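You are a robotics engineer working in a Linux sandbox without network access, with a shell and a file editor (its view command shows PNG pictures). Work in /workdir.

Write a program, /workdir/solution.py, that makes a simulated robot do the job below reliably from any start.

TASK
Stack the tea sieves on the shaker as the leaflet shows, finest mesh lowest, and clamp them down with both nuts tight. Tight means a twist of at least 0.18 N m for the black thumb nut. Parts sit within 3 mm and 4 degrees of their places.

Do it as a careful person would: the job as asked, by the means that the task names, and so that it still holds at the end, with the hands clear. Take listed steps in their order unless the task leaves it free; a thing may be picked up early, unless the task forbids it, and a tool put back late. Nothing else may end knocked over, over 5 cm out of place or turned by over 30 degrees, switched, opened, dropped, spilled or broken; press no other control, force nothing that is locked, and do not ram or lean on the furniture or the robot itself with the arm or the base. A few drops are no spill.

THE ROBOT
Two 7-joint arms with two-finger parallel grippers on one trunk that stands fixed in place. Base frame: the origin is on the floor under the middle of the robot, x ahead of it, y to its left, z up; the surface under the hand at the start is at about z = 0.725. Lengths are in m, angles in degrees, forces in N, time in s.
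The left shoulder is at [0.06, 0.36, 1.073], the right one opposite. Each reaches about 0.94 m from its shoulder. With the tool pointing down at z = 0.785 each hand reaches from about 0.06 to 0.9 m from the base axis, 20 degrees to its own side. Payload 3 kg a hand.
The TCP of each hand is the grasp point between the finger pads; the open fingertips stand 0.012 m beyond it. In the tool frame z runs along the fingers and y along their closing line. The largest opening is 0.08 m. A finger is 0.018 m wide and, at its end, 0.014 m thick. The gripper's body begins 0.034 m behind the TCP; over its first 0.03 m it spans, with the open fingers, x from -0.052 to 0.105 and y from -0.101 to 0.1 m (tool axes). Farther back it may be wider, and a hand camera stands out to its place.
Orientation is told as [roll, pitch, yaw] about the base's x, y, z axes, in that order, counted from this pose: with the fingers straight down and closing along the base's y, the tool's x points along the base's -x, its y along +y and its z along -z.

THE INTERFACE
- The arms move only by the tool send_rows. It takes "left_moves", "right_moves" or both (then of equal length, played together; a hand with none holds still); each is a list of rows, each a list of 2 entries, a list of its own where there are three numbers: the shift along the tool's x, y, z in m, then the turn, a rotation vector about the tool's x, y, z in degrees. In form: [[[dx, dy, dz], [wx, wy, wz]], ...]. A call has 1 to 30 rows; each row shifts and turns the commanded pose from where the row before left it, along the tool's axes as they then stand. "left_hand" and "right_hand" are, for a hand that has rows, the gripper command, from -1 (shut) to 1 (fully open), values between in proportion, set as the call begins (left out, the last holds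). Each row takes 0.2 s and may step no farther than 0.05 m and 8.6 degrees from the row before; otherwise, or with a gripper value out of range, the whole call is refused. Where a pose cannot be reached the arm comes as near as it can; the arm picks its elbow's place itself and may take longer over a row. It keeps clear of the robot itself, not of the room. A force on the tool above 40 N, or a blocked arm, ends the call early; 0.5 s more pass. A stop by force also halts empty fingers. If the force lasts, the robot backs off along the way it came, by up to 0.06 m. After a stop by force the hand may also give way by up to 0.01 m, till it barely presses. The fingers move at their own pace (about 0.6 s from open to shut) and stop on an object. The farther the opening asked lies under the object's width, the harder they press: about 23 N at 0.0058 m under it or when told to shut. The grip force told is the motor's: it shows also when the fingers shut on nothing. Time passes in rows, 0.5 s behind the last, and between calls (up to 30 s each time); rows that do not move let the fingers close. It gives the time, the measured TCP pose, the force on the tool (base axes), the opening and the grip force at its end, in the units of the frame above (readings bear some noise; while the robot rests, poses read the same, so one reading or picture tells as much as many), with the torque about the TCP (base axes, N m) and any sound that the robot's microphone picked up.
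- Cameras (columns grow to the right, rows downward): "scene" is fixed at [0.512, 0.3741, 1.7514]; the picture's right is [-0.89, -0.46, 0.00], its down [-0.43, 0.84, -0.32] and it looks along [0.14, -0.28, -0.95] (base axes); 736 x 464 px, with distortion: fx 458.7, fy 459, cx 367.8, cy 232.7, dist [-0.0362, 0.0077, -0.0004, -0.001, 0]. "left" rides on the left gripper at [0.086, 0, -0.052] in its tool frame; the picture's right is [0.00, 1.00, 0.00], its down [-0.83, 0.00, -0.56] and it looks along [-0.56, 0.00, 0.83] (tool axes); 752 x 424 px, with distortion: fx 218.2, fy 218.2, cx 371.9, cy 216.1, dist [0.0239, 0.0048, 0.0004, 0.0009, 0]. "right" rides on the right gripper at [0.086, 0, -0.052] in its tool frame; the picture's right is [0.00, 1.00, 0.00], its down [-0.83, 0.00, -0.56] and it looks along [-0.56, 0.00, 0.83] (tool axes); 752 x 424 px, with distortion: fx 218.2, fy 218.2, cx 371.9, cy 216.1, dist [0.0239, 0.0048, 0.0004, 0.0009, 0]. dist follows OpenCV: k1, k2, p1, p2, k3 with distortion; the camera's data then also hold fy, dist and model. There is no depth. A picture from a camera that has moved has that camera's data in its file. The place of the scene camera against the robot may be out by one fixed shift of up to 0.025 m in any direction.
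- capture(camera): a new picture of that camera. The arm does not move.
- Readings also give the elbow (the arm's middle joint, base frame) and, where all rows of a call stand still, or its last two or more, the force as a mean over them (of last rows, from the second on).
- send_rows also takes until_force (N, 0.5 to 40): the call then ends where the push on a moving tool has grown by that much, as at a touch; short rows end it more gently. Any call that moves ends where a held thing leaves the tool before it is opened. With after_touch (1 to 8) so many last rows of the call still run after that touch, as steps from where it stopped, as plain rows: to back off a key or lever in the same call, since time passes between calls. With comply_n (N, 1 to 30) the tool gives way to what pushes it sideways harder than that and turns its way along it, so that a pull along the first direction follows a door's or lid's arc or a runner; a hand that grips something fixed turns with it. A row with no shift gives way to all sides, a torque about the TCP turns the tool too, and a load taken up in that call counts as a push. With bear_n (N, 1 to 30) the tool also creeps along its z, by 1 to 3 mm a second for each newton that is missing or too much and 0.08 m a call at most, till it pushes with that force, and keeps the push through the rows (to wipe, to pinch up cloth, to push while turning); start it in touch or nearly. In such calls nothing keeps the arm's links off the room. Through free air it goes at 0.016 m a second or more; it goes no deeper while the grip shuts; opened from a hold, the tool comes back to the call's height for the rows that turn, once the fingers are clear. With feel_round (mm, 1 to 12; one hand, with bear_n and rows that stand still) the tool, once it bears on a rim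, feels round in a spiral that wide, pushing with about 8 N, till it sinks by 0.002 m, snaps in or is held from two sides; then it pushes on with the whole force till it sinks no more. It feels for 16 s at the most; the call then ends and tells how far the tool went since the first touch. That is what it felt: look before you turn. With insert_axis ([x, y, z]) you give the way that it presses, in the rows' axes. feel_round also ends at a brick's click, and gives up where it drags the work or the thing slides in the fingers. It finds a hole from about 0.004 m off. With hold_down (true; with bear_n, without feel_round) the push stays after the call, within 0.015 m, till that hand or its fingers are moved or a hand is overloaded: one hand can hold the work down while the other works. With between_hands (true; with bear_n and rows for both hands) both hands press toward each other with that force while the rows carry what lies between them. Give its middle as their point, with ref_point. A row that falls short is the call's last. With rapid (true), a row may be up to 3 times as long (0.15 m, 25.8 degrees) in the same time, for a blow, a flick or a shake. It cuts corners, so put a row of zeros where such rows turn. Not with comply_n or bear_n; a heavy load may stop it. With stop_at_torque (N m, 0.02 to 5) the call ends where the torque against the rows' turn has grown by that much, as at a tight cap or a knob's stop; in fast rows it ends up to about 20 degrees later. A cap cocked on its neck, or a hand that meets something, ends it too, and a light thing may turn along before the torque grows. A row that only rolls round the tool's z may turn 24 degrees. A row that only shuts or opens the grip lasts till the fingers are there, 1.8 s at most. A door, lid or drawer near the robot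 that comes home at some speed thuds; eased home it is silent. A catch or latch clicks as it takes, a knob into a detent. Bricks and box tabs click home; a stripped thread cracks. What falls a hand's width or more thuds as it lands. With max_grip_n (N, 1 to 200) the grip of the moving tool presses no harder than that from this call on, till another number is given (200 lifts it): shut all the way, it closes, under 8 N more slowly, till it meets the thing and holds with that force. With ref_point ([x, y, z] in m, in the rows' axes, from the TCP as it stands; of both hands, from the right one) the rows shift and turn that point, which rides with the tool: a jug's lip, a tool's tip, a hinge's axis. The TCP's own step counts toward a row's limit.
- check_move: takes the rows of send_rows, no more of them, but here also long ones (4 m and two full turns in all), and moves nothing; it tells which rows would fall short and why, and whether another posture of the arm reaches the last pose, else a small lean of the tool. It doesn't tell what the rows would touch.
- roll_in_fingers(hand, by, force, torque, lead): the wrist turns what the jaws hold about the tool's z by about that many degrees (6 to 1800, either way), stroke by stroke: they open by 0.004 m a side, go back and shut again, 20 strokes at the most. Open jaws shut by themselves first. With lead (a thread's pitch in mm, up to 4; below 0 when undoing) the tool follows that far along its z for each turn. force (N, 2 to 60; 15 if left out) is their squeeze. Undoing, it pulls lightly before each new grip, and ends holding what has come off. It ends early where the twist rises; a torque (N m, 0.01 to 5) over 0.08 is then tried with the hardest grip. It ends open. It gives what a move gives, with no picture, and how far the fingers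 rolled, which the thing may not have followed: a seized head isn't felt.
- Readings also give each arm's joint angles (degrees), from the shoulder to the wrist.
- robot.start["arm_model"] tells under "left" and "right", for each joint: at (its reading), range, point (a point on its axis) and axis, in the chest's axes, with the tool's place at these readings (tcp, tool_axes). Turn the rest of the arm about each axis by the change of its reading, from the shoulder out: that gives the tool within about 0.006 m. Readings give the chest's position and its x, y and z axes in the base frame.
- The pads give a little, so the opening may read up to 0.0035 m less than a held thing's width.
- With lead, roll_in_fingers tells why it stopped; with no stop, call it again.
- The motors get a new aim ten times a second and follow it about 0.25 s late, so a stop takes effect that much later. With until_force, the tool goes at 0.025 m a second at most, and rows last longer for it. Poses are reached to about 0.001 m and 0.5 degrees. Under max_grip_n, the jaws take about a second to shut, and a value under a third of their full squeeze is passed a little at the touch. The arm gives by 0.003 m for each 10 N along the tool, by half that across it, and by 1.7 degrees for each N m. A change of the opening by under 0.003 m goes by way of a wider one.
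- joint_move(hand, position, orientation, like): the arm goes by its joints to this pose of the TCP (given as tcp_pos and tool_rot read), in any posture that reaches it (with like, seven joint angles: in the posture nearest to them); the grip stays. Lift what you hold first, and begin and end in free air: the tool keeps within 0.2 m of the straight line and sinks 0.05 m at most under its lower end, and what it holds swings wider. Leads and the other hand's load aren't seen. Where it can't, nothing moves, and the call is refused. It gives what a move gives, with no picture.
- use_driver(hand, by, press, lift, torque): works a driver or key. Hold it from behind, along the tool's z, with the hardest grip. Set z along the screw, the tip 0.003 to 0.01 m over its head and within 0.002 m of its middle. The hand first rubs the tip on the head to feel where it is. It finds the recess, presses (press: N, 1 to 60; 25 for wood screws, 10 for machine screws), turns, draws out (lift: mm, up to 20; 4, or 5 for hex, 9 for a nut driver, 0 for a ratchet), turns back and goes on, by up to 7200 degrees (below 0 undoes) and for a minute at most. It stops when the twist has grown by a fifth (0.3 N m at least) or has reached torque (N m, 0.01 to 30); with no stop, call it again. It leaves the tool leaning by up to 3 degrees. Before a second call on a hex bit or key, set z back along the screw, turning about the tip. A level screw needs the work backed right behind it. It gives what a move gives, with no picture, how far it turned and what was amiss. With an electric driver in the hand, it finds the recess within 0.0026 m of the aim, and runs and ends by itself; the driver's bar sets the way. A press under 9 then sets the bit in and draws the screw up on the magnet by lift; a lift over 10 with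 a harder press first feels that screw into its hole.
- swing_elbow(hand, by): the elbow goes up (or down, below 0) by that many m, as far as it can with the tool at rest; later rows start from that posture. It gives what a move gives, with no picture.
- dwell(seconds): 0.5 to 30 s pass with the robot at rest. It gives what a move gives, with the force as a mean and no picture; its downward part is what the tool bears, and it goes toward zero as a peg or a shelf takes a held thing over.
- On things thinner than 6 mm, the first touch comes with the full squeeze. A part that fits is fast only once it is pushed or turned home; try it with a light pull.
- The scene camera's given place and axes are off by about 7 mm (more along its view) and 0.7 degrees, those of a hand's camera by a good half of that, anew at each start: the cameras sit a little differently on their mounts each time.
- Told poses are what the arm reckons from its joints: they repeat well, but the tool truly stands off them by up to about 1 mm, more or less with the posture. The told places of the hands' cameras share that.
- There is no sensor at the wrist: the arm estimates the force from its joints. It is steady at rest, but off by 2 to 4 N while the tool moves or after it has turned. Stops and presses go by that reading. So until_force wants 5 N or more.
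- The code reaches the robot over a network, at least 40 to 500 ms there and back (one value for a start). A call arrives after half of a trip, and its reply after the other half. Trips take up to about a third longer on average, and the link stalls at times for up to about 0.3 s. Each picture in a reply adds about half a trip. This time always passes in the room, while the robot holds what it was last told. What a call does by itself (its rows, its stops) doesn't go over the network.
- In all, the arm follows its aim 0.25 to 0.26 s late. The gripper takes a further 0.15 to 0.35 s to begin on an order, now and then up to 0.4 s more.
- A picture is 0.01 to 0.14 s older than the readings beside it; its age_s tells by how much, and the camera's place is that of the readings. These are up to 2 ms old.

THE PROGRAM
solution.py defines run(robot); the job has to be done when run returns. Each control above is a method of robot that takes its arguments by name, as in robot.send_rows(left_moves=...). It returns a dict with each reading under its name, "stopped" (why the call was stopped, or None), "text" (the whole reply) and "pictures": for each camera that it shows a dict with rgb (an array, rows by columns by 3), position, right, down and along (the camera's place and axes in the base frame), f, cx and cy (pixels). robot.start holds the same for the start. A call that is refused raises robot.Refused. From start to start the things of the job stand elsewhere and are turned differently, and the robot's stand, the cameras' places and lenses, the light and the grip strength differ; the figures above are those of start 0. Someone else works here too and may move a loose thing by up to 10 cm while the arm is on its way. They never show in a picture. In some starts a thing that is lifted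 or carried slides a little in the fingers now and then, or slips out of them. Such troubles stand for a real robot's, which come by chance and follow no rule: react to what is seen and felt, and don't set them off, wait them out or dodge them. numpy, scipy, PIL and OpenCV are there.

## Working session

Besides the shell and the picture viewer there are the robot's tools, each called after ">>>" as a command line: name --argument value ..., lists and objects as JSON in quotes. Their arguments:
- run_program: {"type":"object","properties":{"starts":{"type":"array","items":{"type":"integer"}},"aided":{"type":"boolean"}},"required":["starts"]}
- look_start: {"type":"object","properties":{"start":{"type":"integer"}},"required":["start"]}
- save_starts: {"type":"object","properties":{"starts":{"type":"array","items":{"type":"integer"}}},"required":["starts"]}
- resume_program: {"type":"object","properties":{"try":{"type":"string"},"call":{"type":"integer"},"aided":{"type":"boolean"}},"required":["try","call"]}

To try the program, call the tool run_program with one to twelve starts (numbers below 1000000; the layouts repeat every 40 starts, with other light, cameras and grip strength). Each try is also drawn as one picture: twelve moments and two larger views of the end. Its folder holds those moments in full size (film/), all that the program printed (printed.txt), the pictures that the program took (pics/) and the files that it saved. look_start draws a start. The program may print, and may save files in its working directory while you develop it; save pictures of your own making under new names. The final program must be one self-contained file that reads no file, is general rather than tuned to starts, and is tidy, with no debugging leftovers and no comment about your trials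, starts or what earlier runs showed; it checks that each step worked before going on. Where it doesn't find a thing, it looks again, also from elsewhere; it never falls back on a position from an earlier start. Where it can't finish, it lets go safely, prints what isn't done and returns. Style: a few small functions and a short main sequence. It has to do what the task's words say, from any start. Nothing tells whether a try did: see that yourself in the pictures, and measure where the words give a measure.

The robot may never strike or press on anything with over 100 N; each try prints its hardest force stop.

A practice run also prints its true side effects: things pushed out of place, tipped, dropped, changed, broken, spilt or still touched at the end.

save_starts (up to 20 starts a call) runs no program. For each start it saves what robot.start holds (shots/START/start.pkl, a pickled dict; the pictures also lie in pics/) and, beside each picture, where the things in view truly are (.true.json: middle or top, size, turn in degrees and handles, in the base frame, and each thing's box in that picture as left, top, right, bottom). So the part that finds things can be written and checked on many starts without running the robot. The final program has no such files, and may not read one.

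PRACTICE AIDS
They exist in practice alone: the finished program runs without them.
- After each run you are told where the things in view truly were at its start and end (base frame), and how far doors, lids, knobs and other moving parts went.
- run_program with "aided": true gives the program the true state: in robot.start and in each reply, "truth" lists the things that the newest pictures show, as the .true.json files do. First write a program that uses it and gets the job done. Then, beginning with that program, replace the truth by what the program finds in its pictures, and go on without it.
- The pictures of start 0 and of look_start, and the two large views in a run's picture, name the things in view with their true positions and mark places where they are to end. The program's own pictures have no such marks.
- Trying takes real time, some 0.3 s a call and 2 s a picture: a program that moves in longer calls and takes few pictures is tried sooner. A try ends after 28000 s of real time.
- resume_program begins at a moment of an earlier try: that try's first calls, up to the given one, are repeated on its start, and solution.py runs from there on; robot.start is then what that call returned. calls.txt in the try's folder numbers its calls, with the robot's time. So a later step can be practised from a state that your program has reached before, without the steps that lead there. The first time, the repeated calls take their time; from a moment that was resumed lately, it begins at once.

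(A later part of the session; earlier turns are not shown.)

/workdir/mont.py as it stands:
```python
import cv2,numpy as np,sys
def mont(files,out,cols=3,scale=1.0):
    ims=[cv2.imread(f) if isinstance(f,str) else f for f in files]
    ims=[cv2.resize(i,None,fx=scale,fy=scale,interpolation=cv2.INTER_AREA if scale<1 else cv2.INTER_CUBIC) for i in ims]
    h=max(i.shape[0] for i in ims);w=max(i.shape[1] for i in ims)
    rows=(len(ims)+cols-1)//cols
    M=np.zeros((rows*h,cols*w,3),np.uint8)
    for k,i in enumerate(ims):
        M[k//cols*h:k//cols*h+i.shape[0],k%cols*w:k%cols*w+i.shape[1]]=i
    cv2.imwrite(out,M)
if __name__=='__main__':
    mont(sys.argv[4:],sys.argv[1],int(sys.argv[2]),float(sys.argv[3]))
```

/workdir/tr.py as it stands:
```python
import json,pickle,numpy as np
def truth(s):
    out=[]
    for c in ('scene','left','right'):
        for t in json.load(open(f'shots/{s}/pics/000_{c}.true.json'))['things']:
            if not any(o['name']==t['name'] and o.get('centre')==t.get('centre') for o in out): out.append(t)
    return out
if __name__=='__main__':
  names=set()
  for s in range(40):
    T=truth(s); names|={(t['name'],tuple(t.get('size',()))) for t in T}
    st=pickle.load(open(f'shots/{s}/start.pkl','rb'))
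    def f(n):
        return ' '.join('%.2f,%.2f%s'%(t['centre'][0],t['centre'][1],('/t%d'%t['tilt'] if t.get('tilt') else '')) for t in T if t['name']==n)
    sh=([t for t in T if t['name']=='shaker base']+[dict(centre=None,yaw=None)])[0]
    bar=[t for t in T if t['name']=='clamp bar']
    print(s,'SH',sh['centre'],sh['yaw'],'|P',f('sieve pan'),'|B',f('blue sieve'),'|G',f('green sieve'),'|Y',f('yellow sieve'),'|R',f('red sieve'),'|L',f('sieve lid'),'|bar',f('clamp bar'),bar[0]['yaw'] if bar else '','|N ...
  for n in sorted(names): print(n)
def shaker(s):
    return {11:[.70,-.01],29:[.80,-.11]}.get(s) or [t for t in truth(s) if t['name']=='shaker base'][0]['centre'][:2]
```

```bash
cd /workdir; cat src/g_act.py
```

```text
# ---------------------------------------------------------------- getting about and looking

def travel(cell, arm, goal, without=None, opening=None):
    """Takes the arm and its load to the goal on a clear way; empty fingers get the opening asked."""
    opening = arm.opening if opening is None else opening
    balls = finger_balls(min(opening, arm.opening))
    if arm.load:
        balls = np.vstack([balls, load_balls(arm.load.kind, arm.in_hand)])
    stops = route(cell, arm, cell.solids(without), arm.pose, goal, balls, arm.roll)
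    for stop in stops or ():
        arm.raise_elbow()
        narrower = opening if opening < arm.opening - 0.003 else None
        if arm.play(arm.line(arm.pose, stop, roll=arm.roll), narrower) or not (arm.is_at(stop) or not arm.slide(stop)):
            break
    if not arm.is_at(goal):
        cell.balked.append(goal)
        raise Trouble(arm.reply["stopped"] or "the hand did not get there")
    if opening > arm.opening + 0.003:
        arm.grip(opening)


def park(cell, arm):
    if not arm.is_at(parked(arm)):
        travel(cell, arm, parked(arm))


def reach(cell, arm, goal, without=None, opening=None):
    park(cell, cell.other(arm))
    travel(cell, arm, goal, without, opening)


def views_of(cell, arm, target, stands):
    """Pictures of the target from those stands (distance, turn of the hand) that the arm can get to."""
    views = []
    for far, yaw in stands:
        tool = viewpoint(cell, arm, target, far, yaw * arm.sign)
        if tool is not None:
            with suppress(Trouble):
                reach(cell, arm, tool)
                views.append(View(arm))
    return views


def overview(arm, ahead, aside):
    """A picture from high above the table."""
    arm.slide(moved(arm.pose, UP * max(1.13 - arm.pose[2, 3], 0)), 0.035)
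    arm.slide(pose((ahead, aside * arm.sign, 1.13)) @ DOWN, 0.035)
    return View(arm)


def survey(cell):
    """Finds the shaker, sets both cameras right by it, and finds the leaflet and the parts."""
    views = []
    for ahead, aside in ((0.48, 0.18), (0.62, 0.18), (0.34, 0.25), (0.55, 0.4)):
        views += [overview(arm, ahead, aside) for arm in cell.arms]
        cell.shaker = find_shaker(views[-2:])
        if cell.shaker is not None:
            break
    else:
        raise Trouble("the shaker is not in sight")
    for arm in cell.arms:
        cell.room, cell.leaflet = room_round(cell.shaker), find_leaflet(cell, views)
        views += views_of(cell, arm, cell.shaker[:3, 3], ((0.34, 45), (0.24, -45), (0.34, -135), (0.24, 135)))
        if calibrate(cell, arm, [view for view in views if view.arm is arm]) < 0.45:
            raise Trouble(f"the {arm.side} camera does not make out the shaker")
    find_parts(cell, views)
    left, right = cell.parts[-2:]
    if not (left.lost or right.lost) and left.pose[1, 3] < right.pose[1, 3]:
        left.pose, right.pose = right.pose, left.pose


def nearer_arm(cell, point):
    return cell.arms[int(point[1] < 0)]


def search(cell, part):
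    """Looks for a lost part: first round its last place, then over the whole table."""
    places = [] if part.pose is None else [part.pose[:2, 3]]
    places += [cell.shaker[:2, 3] + offset for offset in ((-0.15, 0.25), (-0.15, -0.25), (0.05, 0.3), (0.05, -0.25), (-0.15, 0), (0.1, 0))]
    tops = [at[2, 3] + half[-1] for other in cell.parts if other.seated and other.kind is not NUT
            for at, half in solids_of(other.kind, cell.shaker @ other.seat)]
    for place in places:
        views = views_of(cell, nearer_arm(cell, place), np.r_[place, BOARD_Z], ((0.34, 30), (0.34, -60), (0.34, -150)))
        if views:
            find_parts(cell, views, [BASE_Z] + tops[-3:])
        if not part.lost:
            return
    raise Trouble(f"the {part.name} is not in sight")


def look_at(cell, part, views):
    """Brings the part's pose up to date from near pictures."""
    seen = spot(cell, part, part.pose, views)
    if seen is None:
        part.lost, part.seated = True, False
        raise Trouble("it is not where it was")
    part.pose = seen


def look_closely(cell, part):
    views = views_of(cell, nearer_arm(cell, part.pose[:3, 3]), part.pose[:3, 3], [(0.15, -45)])
    if views:
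        look_at(cell, part, views)


# ---------------------------------------------------------------- carrying

def differs(a, b, shift, turn):
    return np.linalg.norm(a[:3, 3] - b[:3, 3]) > shift or np.linalg.norm(turn_of(inverse(a) @ b)) > turn


def aligned(kind, goal, at):
    """The goal, turned about its axis as far as the part's shape allows to match the part's pose."""
    offset = inverse(goal) @ at
    yaw = np.degrees(np.arctan2(offset[1, 0] - offset[0, 1], offset[0, 0] + offset[1, 1]))
    return goal @ spun(yaw if kind.is_round else 180 * round(yaw / 180))


def pick(cell, part, plan):
    """Goes to the part, looks whether it is still there, grips it and lifts it."""
    arm, kind, expected = plan.arm, part.kind, part.pose
    reach(cell, arm, backed_off(plan.pick, APPROACH), opening=kind.opening)
    look_at(cell, part, [View(arm)])
    if differs(aligned(kind, part.pose, expected), expected, 0.008, 8):
        raise Trouble("it lies otherwise than was thought")
    tool = aligned(kind, part.pose, expected) @ inverse(expected) @ plan.pick
    arm.slide(backed_off(tool, 0.025))
    arm.slide(tool, 0.005, until_force=10)
    if np.linalg.norm(arm.pose[:3, 3] - tool[:3, 3]) > 0.003:
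        cell.balked.append(plan.pick)
        raise Trouble("the fingers met something on the way down")
    arm.grip(0)
    if not kind.width[0] < arm.opening < kind.width[1]:
        raise Trouble("the fingers did not close on it")
    arm.load, arm.in_hand = part, inverse(arm.pose) @ part.pose
    arm.slide(backed_off(arm.pose, APPROACH), 0.012)
    check_load(cell, arm)


def check_load(cell, arm):
    """Makes sure that the part is in the hand, and measures how it sits there; returns the picture."""
    part, view = arm.load, View(arm)
    seen = spot(cell, part, view.tool @ arm.in_hand, [view])
    if seen is None:
        raise Trouble("it is not in the hand as it should be")
    part.pose, arm.in_hand = seen, inverse(view.tool) @ seen
    return view


def tool_for(arm, goal, near):
    """The tool's pose that brings the load to the goal, turned about as the pose near is."""
    return aligned(arm.load.kind, goal, near @ arm.in_hand) @ inverse(arm.in_hand)


def lower(arm, place, lead_in):
    """Lowers the load until it bears, feeling for the way in if it stops short; returns whether it is down."""
    def is_down():
        return arm.pose[2, 3] - place[2, 3] < 0.003

    arm.settle(moved(place, UP * (lead_in + 0.004)))
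    arm.slide(moved(place, -0.004 * UP), 0.004, until_force=6)
    if not is_down():
        arm.press()
    if not is_down():
        arm.press(feel_round=4)
    return is_down()


def release(arm):
    part, arm.load = arm.load, None
    part.pose = arm.pose @ arm.in_hand
    arm.grip(part.kind.opening)
    arm.slide(backed_off(arm.pose, APPROACH))


def put(cell, arm, goal, place):
    """Carries the load to the goal, lines it up by sight, sets it down and looks where it came to rest."""
    part, kind, on_shaker = arm.load, arm.load.kind, inverse(cell.shaker) @ goal
    for _ in range(3):
        reach(cell, arm, moved(tool_for(arm, cell.shaker @ on_shaker, place), UP * (kind.lead_in + HOVER)), part)
        track_shaker(cell, part, check_load(cell, arm))
        if lower(arm, tool_for(arm, cell.shaker @ on_shaker, place), kind.lead_in):
            break
        arm.slide(moved(arm.pose, UP * HOVER))
    else:
        raise Trouble("it does not go down into its place")
    release(arm)
    view = View(arm)
    look_at(cell, part, [view])
    track_shaker(cell, part, view)


def set_aside(cell, arm):
    """Lays the load on a free spot, or failing that on what is under it."""
    part = arm.load
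    for goal in free_spots(cell, part)[:60]:
        tools = goal @ spun(np.arange(0, 360, 10 if part.kind.is_round else 180)) @ inverse(arm.in_hand)
        costs = pose_costs(cell, arm, cell.solids(part), tools, part.kind.opening, APPROACH)
        if costs.min() < 3:
            with suppress(Trouble):
                reach(cell, arm, moved(tools[costs.argmin()], UP * APPROACH), part)
            break
    if arm.load:
        arm.slide(moved(arm.pose, UP * (TABLE_Z - 0.005 - (arm.pose @ arm.in_hand)[2, 3])), 0.005, until_force=6)
        release(arm)


def let_go(cell, arm):
    """Frees the hand and draws it back."""
    with suppress(Trouble):
        if arm.load:
            set_aside(cell, arm)
        elif not arm.is_at(parked(arm)):
            if arm.read("gripper_force") > 5:
                arm.grip(arm.opening + 0.012)
            arm.slide(backed_off(arm.pose, 0.025))


def carry(cell, part, plan):
    pick(cell, part, plan)
    put(cell, plan.arm, plan.goal, plan.place)


def shove(cell, part, plan):
    """Pushes the part along the board with shut fingers, and looks where it ended."""
    arm = plan.arm
    reach(cell, arm, backed_off(plan.pick, APPROACH), opening=0)
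    if arm.slide(plan.pick, 0.005, until_force=10) or arm.slide(plan.place, 0.005, until_force=15):
        cell.balked.append(plan.pick)
        part.lost = True
        raise Trouble("the fingers met something while shoving it")
    arm.slide(backed_off(arm.pose, APPROACH))
    part.pose = plan.goal
    look_closely(cell, part)


def make_handy(cell, part):
    """Carries or shoves the part to a handier spot; returns whether there was a way."""
    ways = [(plan, act) for plan, act in ((relay_plan(cell, part), carry), (shove_plan(cell, part), shove)) if plan]
    if ways:
        plan, act = min(ways, key=lambda way: way[0].cost)
        act(cell, part, plan)
    return bool(ways)


def lay_ready(cell, part):
    """Moves a part to a flat, free spot if it lies askew or will be out of reach beside the full stack."""
    look_closely(cell, part)
    for _ in range(2):
        if tilt_of(part.pose) < 6 and plans_to_seat(cell, part, part.pose) or not make_handy(cell, part):
            return


def is_seated(cell, part):
    shift, turn = (0.005, 10) if part.kind is NUT else (0.0035, 3)
    return part.seated or not differs(aligned(part.kind, cell.shaker @ part.seat, part.pose), part.pose, shift, turn)


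def seat(cell, part):
    """Brings a part to its seat, by way of a free spot if one hand cannot do it at one go."""
    for _ in range(4):
        if is_seated(cell, part):
            part.seated = True
            return
        plan = first_routed(cell, part, plans_to_seat(cell, part, part.pose))
        if plan:
            carry(cell, part, plan)
        elif not make_handy(cell, part):
            raise Trouble("no hand can take it to its place")
    raise Trouble("it does not sit right")


# ---------------------------------------------------------------- the nuts

CROSSWISE, NEAR_BAR, LEAST_TIGHT, MOST_TURN = 80, 1900, 2400, 4600


def arc(axis, hold, first, last, step, sunk, fall=PITCH / 360):
    """Tool poses for turning clockwise about the axis from one angle to another, going down with the thread."""
    angles = np.linspace(first, last, int(abs(last - first) / step) + 2)
    return moved(axis @ spun(-angles) @ hold, np.outer(np.minimum(sunk + (angles - first) * fall, THREAD_RUN), -UP))


def slips(arm, poses):
    """Turns on in short steps. Once the nut is tight, its corners pass under the pads and work the jaws open and shut."""
    openings = [arm.opening]
    for start, goal in zip(poses, poses[1:]):
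        if arm.play(np.array([goal]), start=start):
            raise Trouble(arm.reply["stopped"])
        openings.append(arm.opening)
    changes = np.diff(openings)
    return min(changes[changes > 0].sum(), -changes[changes < 0].sum()) > 0.0006


def axis_of(cell, nut, arm, hold):
    """The nut's seat, centred by looks from two sides; they also show whether it has gone down its thread."""
    axis, views = cell.shaker @ nut.seat, []
    for angle in (0, CROSSWISE):
        reach(cell, arm, backed_off(axis @ spun(-angle) @ hold, APPROACH), opening=NUT.opening)
        views.append(View(arm))
    nut.pose = cell.shaker @ nut.place
    look_at(cell, nut, views)
    *off, up = (nut.pose - cell.shaker @ nut.place)[:3, 3] + 0.011 * (nut.pose[:3, 2] - UP)
    if np.hypot(*off) > 0.005 or tilt_of(nut.pose) > 10:
        nut.seated, nut.turned = False, 0
        raise Trouble("it is not on its rod")
    if abs(up) > 0.003:
        nut.turned = max((axis - nut.pose)[2, 3], 0) * 360 / PITCH
    return moved(axis, np.r_[off, 0] / 2)


def felt(arm, axis, tool):
    """The axis, moved as far as the shut fingers have drawn the tool aside; off its middle, strokes would rock the stack."""
    closing = tool[:3, 1]
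    return moved(axis, closing * (closing @ (arm.pose - tool)[:3, 3]))


def take_nut(arm, axis, way, **options):
    """Goes this way with open fingers and shuts them on the nut; returns its axis as they find it."""
    if arm.play(way, **options):
        raise Trouble("the fingers met something beside the nut")
    arm.settle(way[-1])
    arm.grip(0)
    if not NUT.width[0] < arm.opening < NUT.width[1]:
        raise Trouble("the fingers did not close on it")
    return felt(arm, axis, way[-1])


def turn_nut(cell, nut, until_tight):
    """Turns a nut down, stroke by stroke: to just above the bar, or until it is tight."""
    seat(cell, nut)
    arm, hold, sweep = stroke_plan(cell, nut)
    axis, step, angle, nut.tight = axis_of(cell, nut, arm, hold), 16 if tilt_of(hold) > 179.5 else 8, CROSSWISE, False
    axis = take_nut(arm, axis, arm.line(arm.pose, arc(axis, hold, angle, angle, step, nut.sunk)[0], 0.005), until_force=10)
    while not nut.tight if until_tight else nut.turned < NEAR_BAR:
        if nut.turned > MOST_TURN:
            raise Trouble("it does not get tight")
        arm.grip(NUT.opening)
        axis = take_nut(arm, axis, arc(axis, hold, angle, 0, 22 if step > 8 else step, nut.sunk, 0))
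        feeling = until_tight and nut.turned + sweep > LEAST_TIGHT
        angle = sweep - 70 * feeling if until_tight else min(sweep, NEAR_BAR - nut.turned)
        stroke = arc(axis, hold, 0, angle, step, nut.sunk)
        if arm.play(stroke[1:], start=stroke[0]):
            raise Trouble(arm.reply["stopped"])
        axis = felt(arm, axis, stroke[-1])
        nut.turned += angle
        if feeling:
            nut.tight = slips(arm, arc(axis, hold, angle, sweep, 8, nut.sunk))
            nut.turned, angle = nut.turned + 70, sweep
    arm.grip(NUT.opening)
    arm.slide(backed_off(arm.pose, APPROACH))


def run_down(cell, nut):
    turn_nut(cell, nut, until_tight=False)


def tighten(cell, nut):
    turn_nut(cell, nut, until_tight=True)


# ---------------------------------------------------------------- the job

def persist(cell, step, part):
    """Does a step; after a trouble the hands are freed, what is lost is looked for, and the step is tried again."""
    for _ in range(8):
        for other in cell.parts:
            if other.lost:
                search(cell, other)
        try:
            return step(cell, part)
        except Trouble as trouble:
            print(f"{part.name}: {trouble}")
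            for arm in cell.arms:
                let_go(cell, arm)
    raise Trouble(f"gave up on the {part.name}")


def run(robot):
    cell = Cell(robot, [Arm(robot, "left"), Arm(robot, "right")])
    *stack, bar, left_nut, right_nut = cell.parts
    try:
        survey(cell)
        for part in (right_nut, left_nut, bar):
            persist(cell, lay_ready, part)
        for part in (*stack, bar):
            persist(cell, seat, part)
        for nut in (left_nut, right_nut):
            persist(cell, run_down, nut)
        for nut in (right_nut, left_nut) * 2:
            persist(cell, tighten, nut)
        print("Done: the sieves are stacked and both nuts are tight.")
    except Trouble as trouble:
        undone = [part.name for part in cell.parts if not part.seated or part.kind is NUT and not part.tight]
        print(f"Not done ({trouble}):", ", ".join(undone))
    for arm in cell.arms if cell.room else ():
        with suppress(Trouble):
            park(cell, arm)
```

```bash
cd /workdir; cat dev.py; cat data.py; cat sim.py; ls runs | tail -30
```

```text
"""logging and truth stand-ins"""
import sys,time,pickle,functools,os
import main
from main import *
np.set_printoptions(precision=4,suppress=True,linewidth=200)
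class Tap:
    def __init__(s,robot):
        s.r=robot; s.start=robot.start; s.Refused=robot.Refused; s.n=0; s.t=0; s.last=None; s.t0=time.time(); s.pics=0
    def __getattr__(s,k):
        f=getattr(s.r,k)
        def g(**kw):
            rep=f(**kw); s.n+=1; s.t=rep.get('t',s.t); s.last=rep
            if rep.get('stopped') and 'as much as was asked' not in rep['stopped']: log('  STOP',k,rep['stopped'][:110])
            for l in rep['text'].split('\n'):
                if k not in('capture','swing_elbow') and l and not l.startswith(('left_','right_','chest','t:','left j','right j','stop')): log('  TXT',l[:200])
            return rep
        return g
TAP=None; CELL=None; STACK=[]
def log(*a):
    with open('log.txt','a') as f: print('[%d t%.0f r%.0f]'%(TAP.n,TAP.t,time.time()-TAP.t0),*a,file=f)
def rpy(P): return np.round(turn_of(P),1)
def wrap(name,show=None):
    f=getattr(main,name)
    @functools.wraps(f)
    def g(*a,**k):
        STACK.append(name); t=time.process_time()
        try:
            r=f(*a,**k)
            if show: log(name,show(r,*a,**k),'cpu %.1f'%(time.process_time()-t))
            return r
        finally: STACK.pop()
    setattr(main,name,g)
def desc(pl): return pl and '%s c%.1f t%.0f/%.0f goal %s'%(pl.arm.side[0],pl.cost,180-tilt_of(pl.pick),180-tilt_of(pl.place),pl.goal[:3,3].round(3))
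def ps(P): return None if P is None else '%s tilt %.1f'%(P[:3,3],tilt_of(P))
def install(robot):
    global TAP
    TAP=Tap(robot)
    C=main.Cell
    def mk(*a,**k):
        global CELL
        CELL=C(*a,**k); return CELL
    main.Cell=mk
    init=View.__init__
    def vinit(s,arm,*a):
        init(s,arm,*a); s.truth=TAP.last.get('truth'); s.no=TAP.pics; TAP.pics+=1
        d=dict(side=arm.side,tool=s.tool,opening=s.opening,picture=s.picture,truth=s.truth,where=list(STACK),load=arm.load and arm.load.name,in_hand=arm.in_hand,
               parts={p.name:(p.pose,p.seated,p.lost,p.turned) for p in CELL.parts},shaker=CELL.shaker,leaflet=CELL.leaflet,fix=arm.camera_fix,call=TAP.n,now=NOW[0])
        pickle.dump(d,open('v%03d.pkl'%s.no,'wb'))
    View.__init__=vinit
    for n in ('survey','search','put','views_of','overview','check_load','turn_nut','let_go','lay_ready','shove'): wrap(n)
    def err(p,P,views):
        T=things([v for v in views if v.truth],p.name)
        if P is None or not T: return ps(P)
        ctr=P[:3,3]+P[:3,2]*T[0]['size'][2]/2; T=min(T,key=lambda t:np.linalg.norm(t['centre']-ctr))
        return 'err %s tilt %.1f/%d'%(((ctr-T['centre'])*1e3+(0,0,.9)).round(1),tilt_of(P),T['tilt'])
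    wrap('spot',lambda r,c,p,g,v:'%s v%d %s %.2f %s moved %s'%(p.name,v[-1].no,STACK[-3:-1],main.spot.last,err(p,r,v),None if r is None else ((r-g)[:3,3]*1e3).round(1)))
    wrap('find_parts',lambda r,c,v,*a:''.join('\n      %s %s %s'%(p.name,'LOST' if p.lost else p.pose[:3,3].round(3),'' if p.lost else err(p,p.pose,v)) for p in c.parts if not p.seated))
    wrap('track_shaker',lambda r,c,p,v:'%.2f %s %.2f'%(r,c.shaker[:2,3],turn_of(c.shaker)[2]))
    wrap('calibrate',lambda r,c,a,v:'%.2f n%d %s %s %s'%(r,len(v),c.shaker[:2,3],a.camera_fix[:3,3],turn_of(a.camera_fix)))
    wrap('axis_of',lambda r,c,n,*a:'off %s z %.4f turned %d'%((r-c.shaker@n.seat)[:2,3]*1e3,n.pose[2,3],n.turned))
    wrap('pick',lambda r,c,p,pl:'%s %s opening %.4f'%(p.name,desc(pl),pl.arm.opening))
    wrap('lower',lambda r,arm,place,l:'%s off %s F %s'%(r,(arm.pose-place)[:3,3]*1e3,arm.read('ft_force')))
    wrap('relay_plan',lambda r,c,p:'%s %s'%(p.name,desc(r)))
    wrap('shove_plan',lambda r,c,p:'%s %s'%(p.name,desc(r)))
    wrap('felt',lambda r,arm,axis,tool:'%s -> %s F %s Tz %.2f'%(((r-axis)[:2,3]*1e3).round(1),(r[:2,3]*1e3).round(1),arm.read('ft_force'),arm.read('ft_torque')[2]))
    wrap('stroke_plan',lambda r,c,p:'%s %s lean %.0f sweep %d'%(p.name,r[0].side,180-tilt_of(r[1]),r[2]))
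    wrap('slips',lambda r,arm,*a:'%s %s Tz %s'%(r,OPEN[-10:],TZ[-14:]))
    re_=Arm.raise_elbow
    def re2(s):
        e0=s.read('elbow')-s.posture(s.pose).elbow; n=TAP.n; re_(s)
        if TAP.n>n: log('  elbow',s.side,e0.round(3),'->',(s.read('elbow')-s.posture(s.pose).elbow).round(3),s.pose[:3,3].round(2))
    Arm.raise_elbow=re2
    take=Arm.take
    def tk(s,rep):
        r=take(s,rep); OPEN.append(round(s.opening*1e4)); TZ.append(round(100*s.read('ft_torque')[2])); return r
    Arm.take=tk
    play=Arm.play; LAST=[]
    def pl(s,poses,*a,**k):
        LAST[:]=[s,poses[-1]]; return play(s,poses,*a,**k)
    Arm.play=pl
    def tr(s,msg):
        Exception.__init__(s,msg)
        if LAST: a,g=LAST; log('!! %s | %s off %s rot %s F %s op %.4f room %.3f %s'%(msg,a.side,((a.pose-g)[:3,3]*1e3).round(1),turn_of(a.pose@inverse(g)).round(1),a.read('ft_force'),a.opening,a.posture(g).room,str(a.reply.get('stopped'))[:60]),a.read('joint angles'))
    Trouble.__init__=tr
    pers=main.persist
    def p2(cell,step,part):
        NOW[0]=part.name; log('==',step.__name__,part.name); pickle.dump(state(cell),open('state_%d.pkl'%TAP.n,'wb')); return pers(cell,step,part)
    main.persist=p2
    return TAP
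OPEN=[]; TZ=[]; NOW=[None]
def state(c): return dict(shaker=c.shaker,leaflet=c.leaflet,room=c.room,parts=[(p.pose,p.seated,p.turned,p.lost) for p in c.parts],fix=[a.camera_fix for a in c.arms])
NAMES={'pan':'sieve pan','lid':'sieve lid','left nut':'black thumb nut','right nut':'black thumb nut'}
def things(views,name): return [t for v in views for t in v.truth if t['name']==NAMES.get(name,name)]
def true_pose(kind,t,sh):
    h=t['size'][2]; tilt=t['tilt'] if t['tilt']<90 else 180-t['tilt']
    P=pose(t['centre'])
    if tilt>=1:
        q=np.array(t['centre'][:2])-sh-BOARD_CENTRE; o=np.abs(q)-BOARD_HALF; d=np.zeros(3)
        if kind is BAR: d[0]=np.sign(q[0])
        else: k=np.argmax(o); d[k]=np.sign(q[k])
        P=P@pose(turn=np.cross(UP,d)*tilt)
    return P@spun(t['yaw'])@pose((0,0,-h/2))

def restore(robot,path,seated=()):
    st=pickle.load(open(path,'rb')); c=main.Cell(robot,[Arm(robot,'left'),Arm(robot,'right')])
    c.shaker,c.leaflet,c.room=st['shaker'],st['leaflet'],st['room']
    for p,q in zip(c.parts,st['parts']): p.pose,p.seated,p.turned,p.lost=q
    for a,f in zip(c.arms,st['fix']): a.camera_fix=f
    for p in c.parts:
        if p.name in seated: p.pose,p.seated=c.shaker@p.seat,True
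    return c
def stack(sh):
    T=[t for t in TAP.last.get('truth') or [] if t['centre'][2]>0.74 and np.hypot(*(np.array(t['centre'][:2])-sh))<.09 and t['name'] not in('sieve leaflet',) and 'rod' not in t['name']]
    T.sort(key=lambda t:t['centre'][2])
    return ' '.join('%s(%d,%d%s)'%(t['name'].replace('sieve','').strip()[:3],*np.round((np.array(t['centre'][:2])-sh)*1e3),(',t%d'%t['tilt'] if t['tilt'] else '')+(',z%.3f y%d'%(t['centre'][2],t['yaw']) if 'nut' in t['name'] else '')) for t in T)
import pickle,glob,cv2,numpy as np,main,time
from main import *
from mont import mont
np.set_printoptions(precision=2,suppress=True,linewidth=200)
import dev
class FakeRobot:
    def __init__(s): s.start=pickle.load(open('/workdir/shots/0/start.pkl','rb'))
    def capture(s,camera): return {'pictures':{camera:s.pic}}
class Run:
    def __init__(s,name):
        s.dir=glob.glob(f'/workdir/runs/{name}*')[0]; s.robot=FakeRobot(); s.cell=Cell(s.robot,[Arm(s.robot,'left'),Arm(s.robot,'right')])
        s.D=[pickle.load(open(f,'rb')) for f in sorted(glob.glob(s.dir+'/v*.pkl'))]; s.cache={}; s.name=name
        for a in s.cell.arms: a.rest=lambda:None
    def view(s,i):
        if i not in s.cache:
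            d=s.D[i]; a=s.cell.arms[d['side']=='right']; s.robot.pic=d['picture']; a.opening=d['opening']
            v=View(a); v.tool=v.told@inverse(MOUNT); v.truth=d['truth']; v.d=d; v.no=i; s.cache[i]=v
        return s.cache[i]
    def state(s,i):
        d=s.D[i]; c=s.cell; c.shaker=d['shaker']; c.leaflet=d['leaflet']; c.room=room_round(s.true_shaker())
        for p in c.parts: p.pose,p.seated=d["parts"][p.name][:2]; p.lost=p.pose is None or d["parts"][p.name][2:3]==(True,); p.turned=(d["parts"][p.name]+(0,0))[3]
        a=c.arms[d['side']=='right']; a.load=s.part(d['load']); a.in_hand=d['in_hand']
    def part(s,name): return next((p for p in s.cell.parts if p.name==name),None)
    def survey(s): return [s.view(i) for i,d in enumerate(s.D) if d['where'][0]=='survey']
    def truth(s,name,views=None): return dev.things(views or s.survey(),name)
    def true_shaker(s,views=None):
        t=s.truth('shaker base',views)[0]; return pose((*t['centre'][:2],BASE_Z))@spun((t['yaw']+180)%180-90)
def overlay(v,items,solids=(),k=3,pad=20,size=None,text=''):
    """items: (pose, shape)"""
    Q=[]
    for at,shape in items:
        eye=apply(inverse(at),v.camera[None,:3,3])[0]; P=apply(at,outline(shape,eye,np.linalg.norm(eye)/50)[0]); Q.append(v.pixels(P[v.shows(P,solids)],v.camera))
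    al=np.vstack(Q); box=np.r_[al.min(0)-pad,al.max(0)+pad] if len(al) else np.array([0,0,752,424])
    x0,y0,x1,y1=np.clip(np.round(box),0,[750,422,752,424]).astype(int)
    if size: k=min(size[0]/(x1-x0),size[1]/(y1-y0))
    im=(255*(v.picture["rgb"][y0:y1,x0:x1,::-1]/255)**.7).astype(np.uint8); im=cv2.resize(im,None,fx=k,fy=k,interpolation=cv2.INTER_CUBIC)
    for j,q in enumerate(Q):
        for x,y in q: cv2.circle(im,(int(round((x-x0+.5)*k-.5)),int(round((y-y0+.5)*k-.5))),1,[(255,0,255),(0,255,255),(255,255,0),(0,0,255)][j%4],-1)
    cv2.putText(im,text,(3,14),0,.5,(0,0,0),3); cv2.putText(im,text,(3,14),0,.5,(255,255,255),1)
    return im
RUNS=['019_start1','020_start0','020_start5','020_start26','020_start29']
from main import *
from tr import truth,shaker
import pickle,time,sys
class Fake:
    def __init__(s,st): s.start=st
def underside(kind):
    a=np.arange(0,2*np.pi,.1); c=np.c_[np.cos(a),np.sin(a)]
    if kind is BAR: return np.array([(x,y,0) for x in np.linspace(-.092,.092,93) for y in np.linspace(-.014,.014,15)])
    rings={id(SIEVE):[(.048,0),(.053,.008)],id(LID):[(.048,0),(.053,.008)],id(NUT):[(.008,0),(.004,0),(.0155,.004),(.012,.004)]}[id(kind)]
    return np.vstack([np.c_[c*r,0*a+z] for r,z in rings])
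def true_pose(kind,t,sh):
    h=t['size'][2]; tilt=t['tilt'] if t['tilt']<90 else 180-t['tilt']
    P=pose(t['centre'])
    if tilt>=1:
        q=np.array(t['centre'][:2])-sh-BOARD_CENTRE; o=np.abs(q)-BOARD_HALF; d=np.zeros(3)
        if kind is BAR: d[0]=np.sign(q[0])
        else: k=np.argmax(o); d[k]=np.sign(q[k])
        P=P@pose(turn=np.cross(UP,d)*tilt)
    return P@spun(t['yaw'])@pose((0,0,-h/2))
NAMES={'pan':'sieve pan','lid':'sieve lid','left nut':'black thumb nut','right nut':'black thumb nut'}
def make(s):
    st=pickle.load(open(f'shots/{s}/start.pkl','rb')); r=Fake(st); c=Cell(r,[Arm(r,'left'),Arm(r,'right')])
    sh=np.array(shaker(s)); c.shaker=pose((*sh,BASE_Z)); c.room=room_round(c.shaker); T=truth(s)
    L=[t for t in T if t['name']=='sieve leaflet']
    c.leaflet=pose(L[0]['centre'],(0,0,L[0]['yaw']+90))@spun(35,(0,1,0)) if L else pose((sh[0]+.25,sh[1]+(0 if s!=24 else .01),.858))@spun(35,(0,1,0))
    for p in c.parts:
        t=[t for t in T if t['name']==NAMES.get(p.name,p.name)][0]; T.remove(t); p.pose=moved(true_pose(p.kind,t,sh),-.001*UP); p.lost=False
    return c
def desc(pl): return '%s c%.1f t%.0f/%.0f g%.1f'%(pl.arm.side[0],pl.cost,180-tilt_of(pl.pick),180-tilt_of(pl.place),1e3*gaps(c.solids(p)[2:],pl.pick,finger_balls(p.kind.opening)))
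def direct(c,p): return first_routed(c,p,plans_to_seat(c,p,p.pose))
if __name__=='__main__':
  for s in [int(a) for a in sys.argv[1:]] or range(40):
    c=make(s); t0=time.time(); out=[]
    if s==26: c.leaflet[0,3]=c.shaker[0,3]+.277
    for p in c.parts[:5:-1]:
        if tilt_of(p.pose)>6 or not plans_to_seat(c,p,p.pose):
            pl=relay_plan(c,p); out.append('%s RELAY '%p.name[:3]+(desc(pl) if pl else 'FAIL %s tilt %d yaw %d'%((p.pose[:2,3]-c.shaker[:2,3]).round(3),tilt_of(p.pose),turn_of(p.pose)[2])))
            sp=shove_plan(c,p)
            if sp: out.append('SHOVE %s c%.1f t%d by %s'%(sp.arm.side[0],sp.cost,180-tilt_of(sp.pick),(sp.goal-p.pose)[:2,3].round(2)))
            if sp and (not pl or sp.cost<pl.cost): pl=sp; out[-1]+=' CHOSEN'
            if pl: p.pose=pl.goal
    for p in c.parts:
        pl=direct(c,p)
        if not pl:
            pl=relay_plan(c,p); out.append('%s RELAY '%p.name+(desc(pl) if pl else 'FAIL'))
            if pl: p.pose=pl.goal; pl=direct(c,p)
        if not pl or pl.cost>2.5: out.append(p.name[:3]+' '+(desc(pl) if pl else 'FAIL'))
        p.pose=c.shaker@p.seat
    for p in c.parts[7:]: stroke_plan(c,p)
    print(s,shaker(s),'%.0fs'%(time.time()-t0),' | '.join(out),flush=True)
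020_start0
020_start26
020_start29
020_start5
021_start0
021_start13
021_start2
021_start22
021_start3
021_start4
021_start5
021_start7
022_start7
023_start7
024_start7
025_start54
025_start56
025_start60
025_start62
025_start64
025_start66
025_start67
025_start68
025_start69
025_start70
025_start76
025_start77
026_start66
027_start12
028_start12
```

```bash
cd /workdir; grep -h slips runs/025_start62/log.txt | head -20; echo; tail -30 runs/025_start62/log.txt | cut -c1-220; nproc
```

```text
[426 t636 r1132] slips True [302, 302, 302, 302, 306, 313, 315, 309, 302, 302] Tz [-8, -3, -7, -3, 20, 35, 37, 34, 29, 23, 19, -9, -4, 44] cpu 0.0
[459 t687 r1262] slips True [309, 315, 315, 308, 302, 306, 315, 315, 309, 302] Tz [-5, -7, -6, -2, 25, 18, 9, 3, 22, 38, 22, 11, -7, 18] cpu 0.0
[487 t727 r1354] slips True [307, 315, 315, 309, 302, 309, 315, 315, 306, 304] Tz [2, -7, -2, 1, 23, 28, 20, -9, 26, 29, 26, 13, 7, 48] cpu 0.0
[514 t766 r1455] slips True [311, 302, 308, 315, 315, 307, 302, 309, 315, 313] Tz [-1, -2, -10, -8, 17, 3, 35, 12, 19, -14, 18, 38, 19, 9] cpu 0.0

[417 t629 r1099] felt [0.  0.1] -> [650.6 -86.5] F [-5.4  3.1  4.2] Tz 0.20 cpu 0.0
[426 t636 r1132] slips True [302, 302, 302, 302, 306, 313, 315, 309, 302, 302] Tz [-8, -3, -7, -3, 20, 35, 37, 34, 29, 23, 19, -9, -4, 44] cpu 0.0
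[428 t639 r1137] == tighten left nut
[428 t639 r1137] stroke_plan left nut right lean 0 sweep 280 cpu 0.1
[429 t640 r1138]   elbow right [-0.027  0.064 -0.01 ] -> [-0.021  0.047 -0.005] [ 0.65 -0.09  1.01]
[436 t653 r1157] spot left nut v64 ['turn_nut', 'axis_of'] 0.62 err [ 0.9 -1.  -0.4] tilt 2.0/0 moved [-0.3 -0.6  0.3] cpu 0.4
[436 t653 r1157] axis_of off [-0.3322 -0.338 ] z 0.9577 turned 1900 cpu 0.5
[440 t660 r1167] felt [-0.1 -0.1] -> [651.1  65.2] F [-0.4 -1.1 -0.1] Tz -0.03 cpu 0.0
[444 t665 r1178] felt [-0.2  0.2] -> [650.9  65.4] F [-1.3 -1.9 -0.4] Tz -0.02 cpu 0.0
[445 t670 r1200] felt [-0.1 -0.1] -> [650.8  65.4] F [-2.7  1.9  5.3] Tz 0.16 cpu 0.0
[449 t677 r1214] felt [-0.  0.] -> [650.8  65.4] F [-0.1 -0.9  1.3] Tz -0.02 cpu 0.0
[450 t680 r1230] felt [-0.   0.1] -> [650.7  65.5] F [-2.4 -0.9  3.4] Tz 0.25 cpu 0.0
[459 t687 r1262] slips True [309, 315, 315, 308, 302, 306, 315, 315, 309, 302] Tz [-5, -7, -6, -2, 25, 18, 9, 3, 22, 38, 22, 11, -7, 18] cpu 0.0
[461 t690 r1268] == tighten right nut
[461 t690 r1268] stroke_plan right nut right lean 0 sweep 280 cpu 0.1
[462 t691 r1269]   elbow right [-0.03   0.046 -0.01 ] -> [-0.021  0.03  -0.004] [0.65 0.07 1.01]
[469 t705 r1285] spot right nut v66 ['turn_nut', 'axis_of'] 0.57 err [ 0.7 -0.8 -0.1] tilt 0.9/0 moved [-0.3 -0.4 -0.2] cpu 0.4
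[469 t705 r1285] axis_of off [-0.1754 -0.2685] z 0.9560 turned 2460 cpu 0.5
[472 t710 r1293] felt [-0. -0.] -> [650.8 -86.6] F [ 1.2  3.2 -4. ] Tz -0.06 cpu 0.0
[477 t716 r1306] felt [-0.1  0.3] -> [650.7 -86.4] F [-2.   4.  -4.2] Tz 0.01 cpu 0.0
[478 t720 r1320] felt [-0.  -0.3] -> [650.7 -86.7] F [-4.4  3.5  0.4] Tz 0.23 cpu 0.0
[487 t727 r1354] slips True [307, 315, 315, 309, 302, 309, 315, 315, 306, 304] Tz [2, -7, -2, 1, 23, 28, 20, -9, 26, 29, 26, 13, 7, 48] cpu 0.0
[489 t730 r1363] == tighten left nut
[489 t730 r1363] stroke_plan left nut right lean 0 sweep 280 cpu 0.1
[496 t744 r1380] spot left nut v68 ['turn_nut', 'axis_of'] 0.60 err [ 1.2 -0.8 -0.2] tilt 1.3/0 moved [-0.1 -0.3  0.7] cpu 0.4
[496 t744 r1380] axis_of off [-0.149  -0.2519] z 0.9569 turned 2460 cpu 0.5
[500 t750 r1390] felt [0. 0.] -> [651.4  65.4] F [-0.7 -2.7  0.2] Tz 0.10 cpu 0.0
[504 t755 r1401] felt [-0.  0.] -> [651.3  65.5] F [ 0.4 -0.4 -0.8] Tz -0.08 cpu 0.0
[505 t758 r1417] felt [-0.  0.] -> [651.3  65.5] F [0.5 2.3 3.9] Tz 0.17 cpu 0.0
[514 t766 r1455] slips True [311, 302, 308, 315, 315, 307, 302, 309, 315, 313] Tz [-1, -2, -10, -8, 17, 3, 35, 12, 19, -14, 18, 38, 19, 9] cpu 0.0
2
```

```bash
cd /workdir; for d in runs/025_start*; do echo $d; grep -h "slips" $d/log.txt | sed 's/.*slips //; s/cpu.*//' ; done | cut -c1-170; grep -h "gripper_force" runs/025_start62/*.txt | head -3; ls runs/025_start62 | head -30
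```

```text
runs/025_start54
True [308, 300, 300, 300, 300, 300, 300, 300, 300, 308] Tz [7, 15, 16, 16, 31, 26, 51, 60, 58, 70, 72, 92, 83, 70] 
True [300, 300, 305, 311, 311, 305, 300, 302, 311, 313] Tz [29, -35, -31, -48, 16, 70, 40, 39, 38, 25, 68, 60, 53, 44] 
True [311, 313, 308, 300, 305, 311, 311, 305, 300, 308] Tz [-4, -3, 1, 14, 50, 29, 20, 30, 55, 28, 28, 11, 66, 66] 
True [311, 302, 300, 308, 313, 308, 300, 302, 311, 313] Tz [-26, -27, -26, -22, 47, 20, 42, 55, 24, 48, 19, 60, 45, 39] 
runs/025_start56
False [306, 306, 306, 310, 310, 306, 299, 299, 299, 299] Tz [-4, -14, -6, -1, 39, 41, 38, 33, 19, -14, 24, 58, 44, 47] 
True [299, 306, 310, 310, 304, 299, 308, 310, 308, 299] Tz [4, -1, 4, 13, -9, 42, 23, 8, -20, 38, 39, -2, -3, -16] 
True [299, 304, 310, 310, 306, 299, 306, 310, 310, 304] Tz [-5, -6, -3, 17, -16, 27, 10, -6, -32, 9, 33, 7, -29, -8] 
True [299, 306, 310, 310, 301, 299, 308, 310, 308, 299] Tz [3, 8, 9, 31, 25, 52, 22, 32, 4, 41, 34, 22, 21, -1] 
True [301, 304, 310, 312, 308, 299, 308, 312, 310, 304] Tz [6, -8, 7, 17, -17, 36, 21, 2, -9, -5, 33, 34, -4, -18] 
runs/025_start60
True [302, 302, 302, 305, 305, 311, 314, 308, 302, 300] Tz [-9, 2, -14, -18, 52, 58, 71, 56, 62, 60, 43, 51, 57, 65] 
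True [300, 308, 311, 308, 300, 305, 311, 311, 305, 300] Tz [-26, -15, -10, -11, 48, 64, 27, -10, 12, 61, 36, 22, 13, 79] 
True [302, 311, 311, 308, 300, 305, 311, 311, 305, 300] Tz [23, 12, 9, 24, 60, 85, 55, 33, 58, 76, 81, 82, 53, 80] 
True [300, 308, 311, 308, 302, 302, 308, 311, 305, 300] Tz [15, 29, 28, 10, 73, 77, 57, 31, 14, 74, 65, 42, 20, 46] 
runs/025_start62
True [302, 302, 302, 302, 306, 313, 315, 309, 302, 302] Tz [-8, -3, -7, -3, 20, 35, 37, 34, 29, 23, 19, -9, -4, 44] 
True [309, 315, 315, 308, 302, 306, 315, 315, 309, 302] Tz [-5, -7, -6, -2, 25, 18, 9, 3, 22, 38, 22, 11, -7, 18] 
True [307, 315, 315, 309, 302, 309, 315, 315, 306, 304] Tz [2, -7, -2, 1, 23, 28, 20, -9, 26, 29, 26, 13, 7, 48] 
True [311, 302, 308, 315, 315, 307, 302, 309, 315, 313] Tz [-1, -2, -10, -8, 17, 3, 35, 12, 19, -14, 18, 38, 19, 9] 
runs/025_start64
False [316, 313, 304, 302, 302, 302, 302, 302, 302, 302] Tz [32, 7, -1, -1, 35, 24, 11, 56, 65, 56, 61, 68, 78, 66] 
True [302, 310, 313, 310, 302, 304, 310, 313, 310, 302] Tz [11, 8, 0, 8, 51, 56, 36, 32, 15, 61, 54, 37, 30, 24] 
True [313, 313, 307, 302, 299, 299, 299, 304, 310, 313] Tz [-15, -2, -3, -12, 18, 3, 10, 50, 44, 54, 48, 53, 20, 29] 
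True [302, 310, 313, 310, 302, 304, 313, 313, 307, 302] Tz [0, -8, -14, -11, 21, 50, 34, 22, -2, 52, 30, 25, 31, 59] 
True [313, 310, 302, 307, 313, 313, 307, 299, 307, 313] Tz [10, 7, -9, 6, 21, 24, 4, 52, 37, -2, 9, 36, 43, 37] 
runs/025_start66
runs/025_start67
True [302, 304, 309, 315, 315, 307, 302, 302, 307, 315] Tz [-4, 6, -2, -8, 59, 69, 70, 65, 50, 34, 57, 89, 85, 56] 
True [312, 302, 309, 315, 315, 309, 302, 309, 317, 315] Tz [49, 3, 8, 21, 45, 48, 72, 65, 52, 57, 86, 75, 72, 61] 
True [315, 315, 307, 304, 312, 315, 312, 302, 307, 312] Tz [0, -5, -6, 2, 54, 51, 34, 84, 67, 59, 58, 45, 76, 81] 
True [302, 309, 315, 315, 307, 304, 312, 315, 312, 304] Tz [6, 4, 2, 0, 70, 68, 75, 79, 49, 77, 91, 75, 79, 57] 
runs/025_start68
False [300, 300, 300, 300, 300, 300, 300, 310, 315, 312] Tz [59, 4, 8, 1, 61, 79, 86, 90, 99, 96, 110, 82, 79, 74] 
True [307, 312, 310, 302, 302, 310, 312, 310, 300, 305] Tz [0, 0, 1, 11, 54, 51, 46, 33, 85, 70, 56, 43, 36, 90] 
True [300, 305, 312, 315, 310, 302, 310, 315, 312, 307] Tz [-9, 2, 6, 12, 22, 51, 35, 19, 7, 34, 38, 25, 19, 21] 
True [310, 312, 310, 302, 302, 310, 312, 307, 300, 305] Tz [-10, -1, -4, 9, 46, 50, 42, 32, 85, 59, 66, 54, 64, 88] 
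True [312, 307, 302, 310, 315, 312, 305, 305, 312, 315] Tz [-5, 5, 8, 4, 0, -11, 38, 10, 23, 17, -9, 57, 30, 25] 
runs/025_start69
False [299, 299, 299, 299, 299, 299, 299, 299, 308, 310] Tz [-21, -25, -22, -21, 20, 5, 10, 18, 34, 35, 55, 60, 36, 20] 
True [310, 306, 299, 304, 310, 310, 301, 299, 308, 310] Tz [-9, -16, -10, -2, 10, -1, 19, 40, 6, 6, -25, 30, 37, 15] 
True [310, 308, 301, 299, 308, 310, 306, 299, 304, 310] Tz [-19, -28, -17, -7, 5, 0, -11, 50, 19, 2, -17, -12, 22, 5] 
True [310, 306, 299, 304, 310, 308, 301, 299, 308, 310] Tz [-8, 13, 6, -4, 4, 5, 45, 46, 7, 10, -16, 54, 42, 15] 
True [310, 308, 299, 301, 308, 310, 306, 299, 304, 310] Tz [15, 1, 12, 14, 56, 41, -11, 57, 49, 35, 30, 24, 75, 35] 
runs/025_start70
runs/025_start76
False [308, 308, 308, 308, 308, 308, 308, 311, 308, 301] Tz [27, 28, 20, 25, 26, 38, 54, 56, 77, 55, 61, 62, 39, 12] 
True [297, 308, 311, 308, 297, 301, 308, 311, 304, 297] Tz [17, 26, 23, 38, 85, 75, 61, 44, 22, 99, 66, 40, 29, 50] 
True [308, 311, 308, 297, 304, 311, 311, 304, 297, 304] Tz [12, 13, 12, 5, 51, 31, 9, 27, 50, 46, 7, -4, 49, 56] 
True [301, 308, 311, 304, 297, 304, 311, 308, 301, 297] Tz [0, 6, 8, 15, 70, 50, 51, 7, 59, 63, 17, 18, -5, 63] 
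True [308, 311, 308, 297, 304, 311, 311, 304, 297, 304] Tz [8, 18, 12, 19, 59, 44, 27, 15, 66, 57, 29, -3, 71, 63] 
runs/025_start77
True [309, 306, 300, 303, 309, 309, 303, 297, 306, 309] Tz [40, 52, 51, 34, 53, 24, 14, 69, 71, 42, 9, 69, 46, 38] 
True [300, 303, 309, 309, 306, 300, 306, 309, 309, 303] Tz [-7, -19, -23, -9, -1, 54, 56, 39, 16, 58, 69, 49, 30, 0] 
True [309, 306, 300, 303, 309, 309, 303, 297, 306, 309] Tz [41, 29, 32, 15, 54, 12, 2, 93, 61, 27, -6, 36, 27, 30] 
True [300, 300, 309, 309, 306, 300, 303, 309, 309, 303] Tz [9, -1, 1, 8, 12, 77, 74, 60, 43, 78, 82, 66, 48, 43] 
calls.txt
film
film.png
log.txt
pics
printed.txt
solution.py
state_119.pkl
state_142.pkl
state_164.pkl
state_185.pkl
state_208.pkl
state_230.pkl
state_253.pkl
state_327.pkl
state_397.pkl
state_428.pkl
state_46.pkl
state_461.pkl
state_489.pkl
state_71.pkl
state_75.pkl
state_99.pkl
v000.pkl
v001.pkl
v002.pkl
v003.pkl
v004.pkl
v005.pkl
v006.pkl
```

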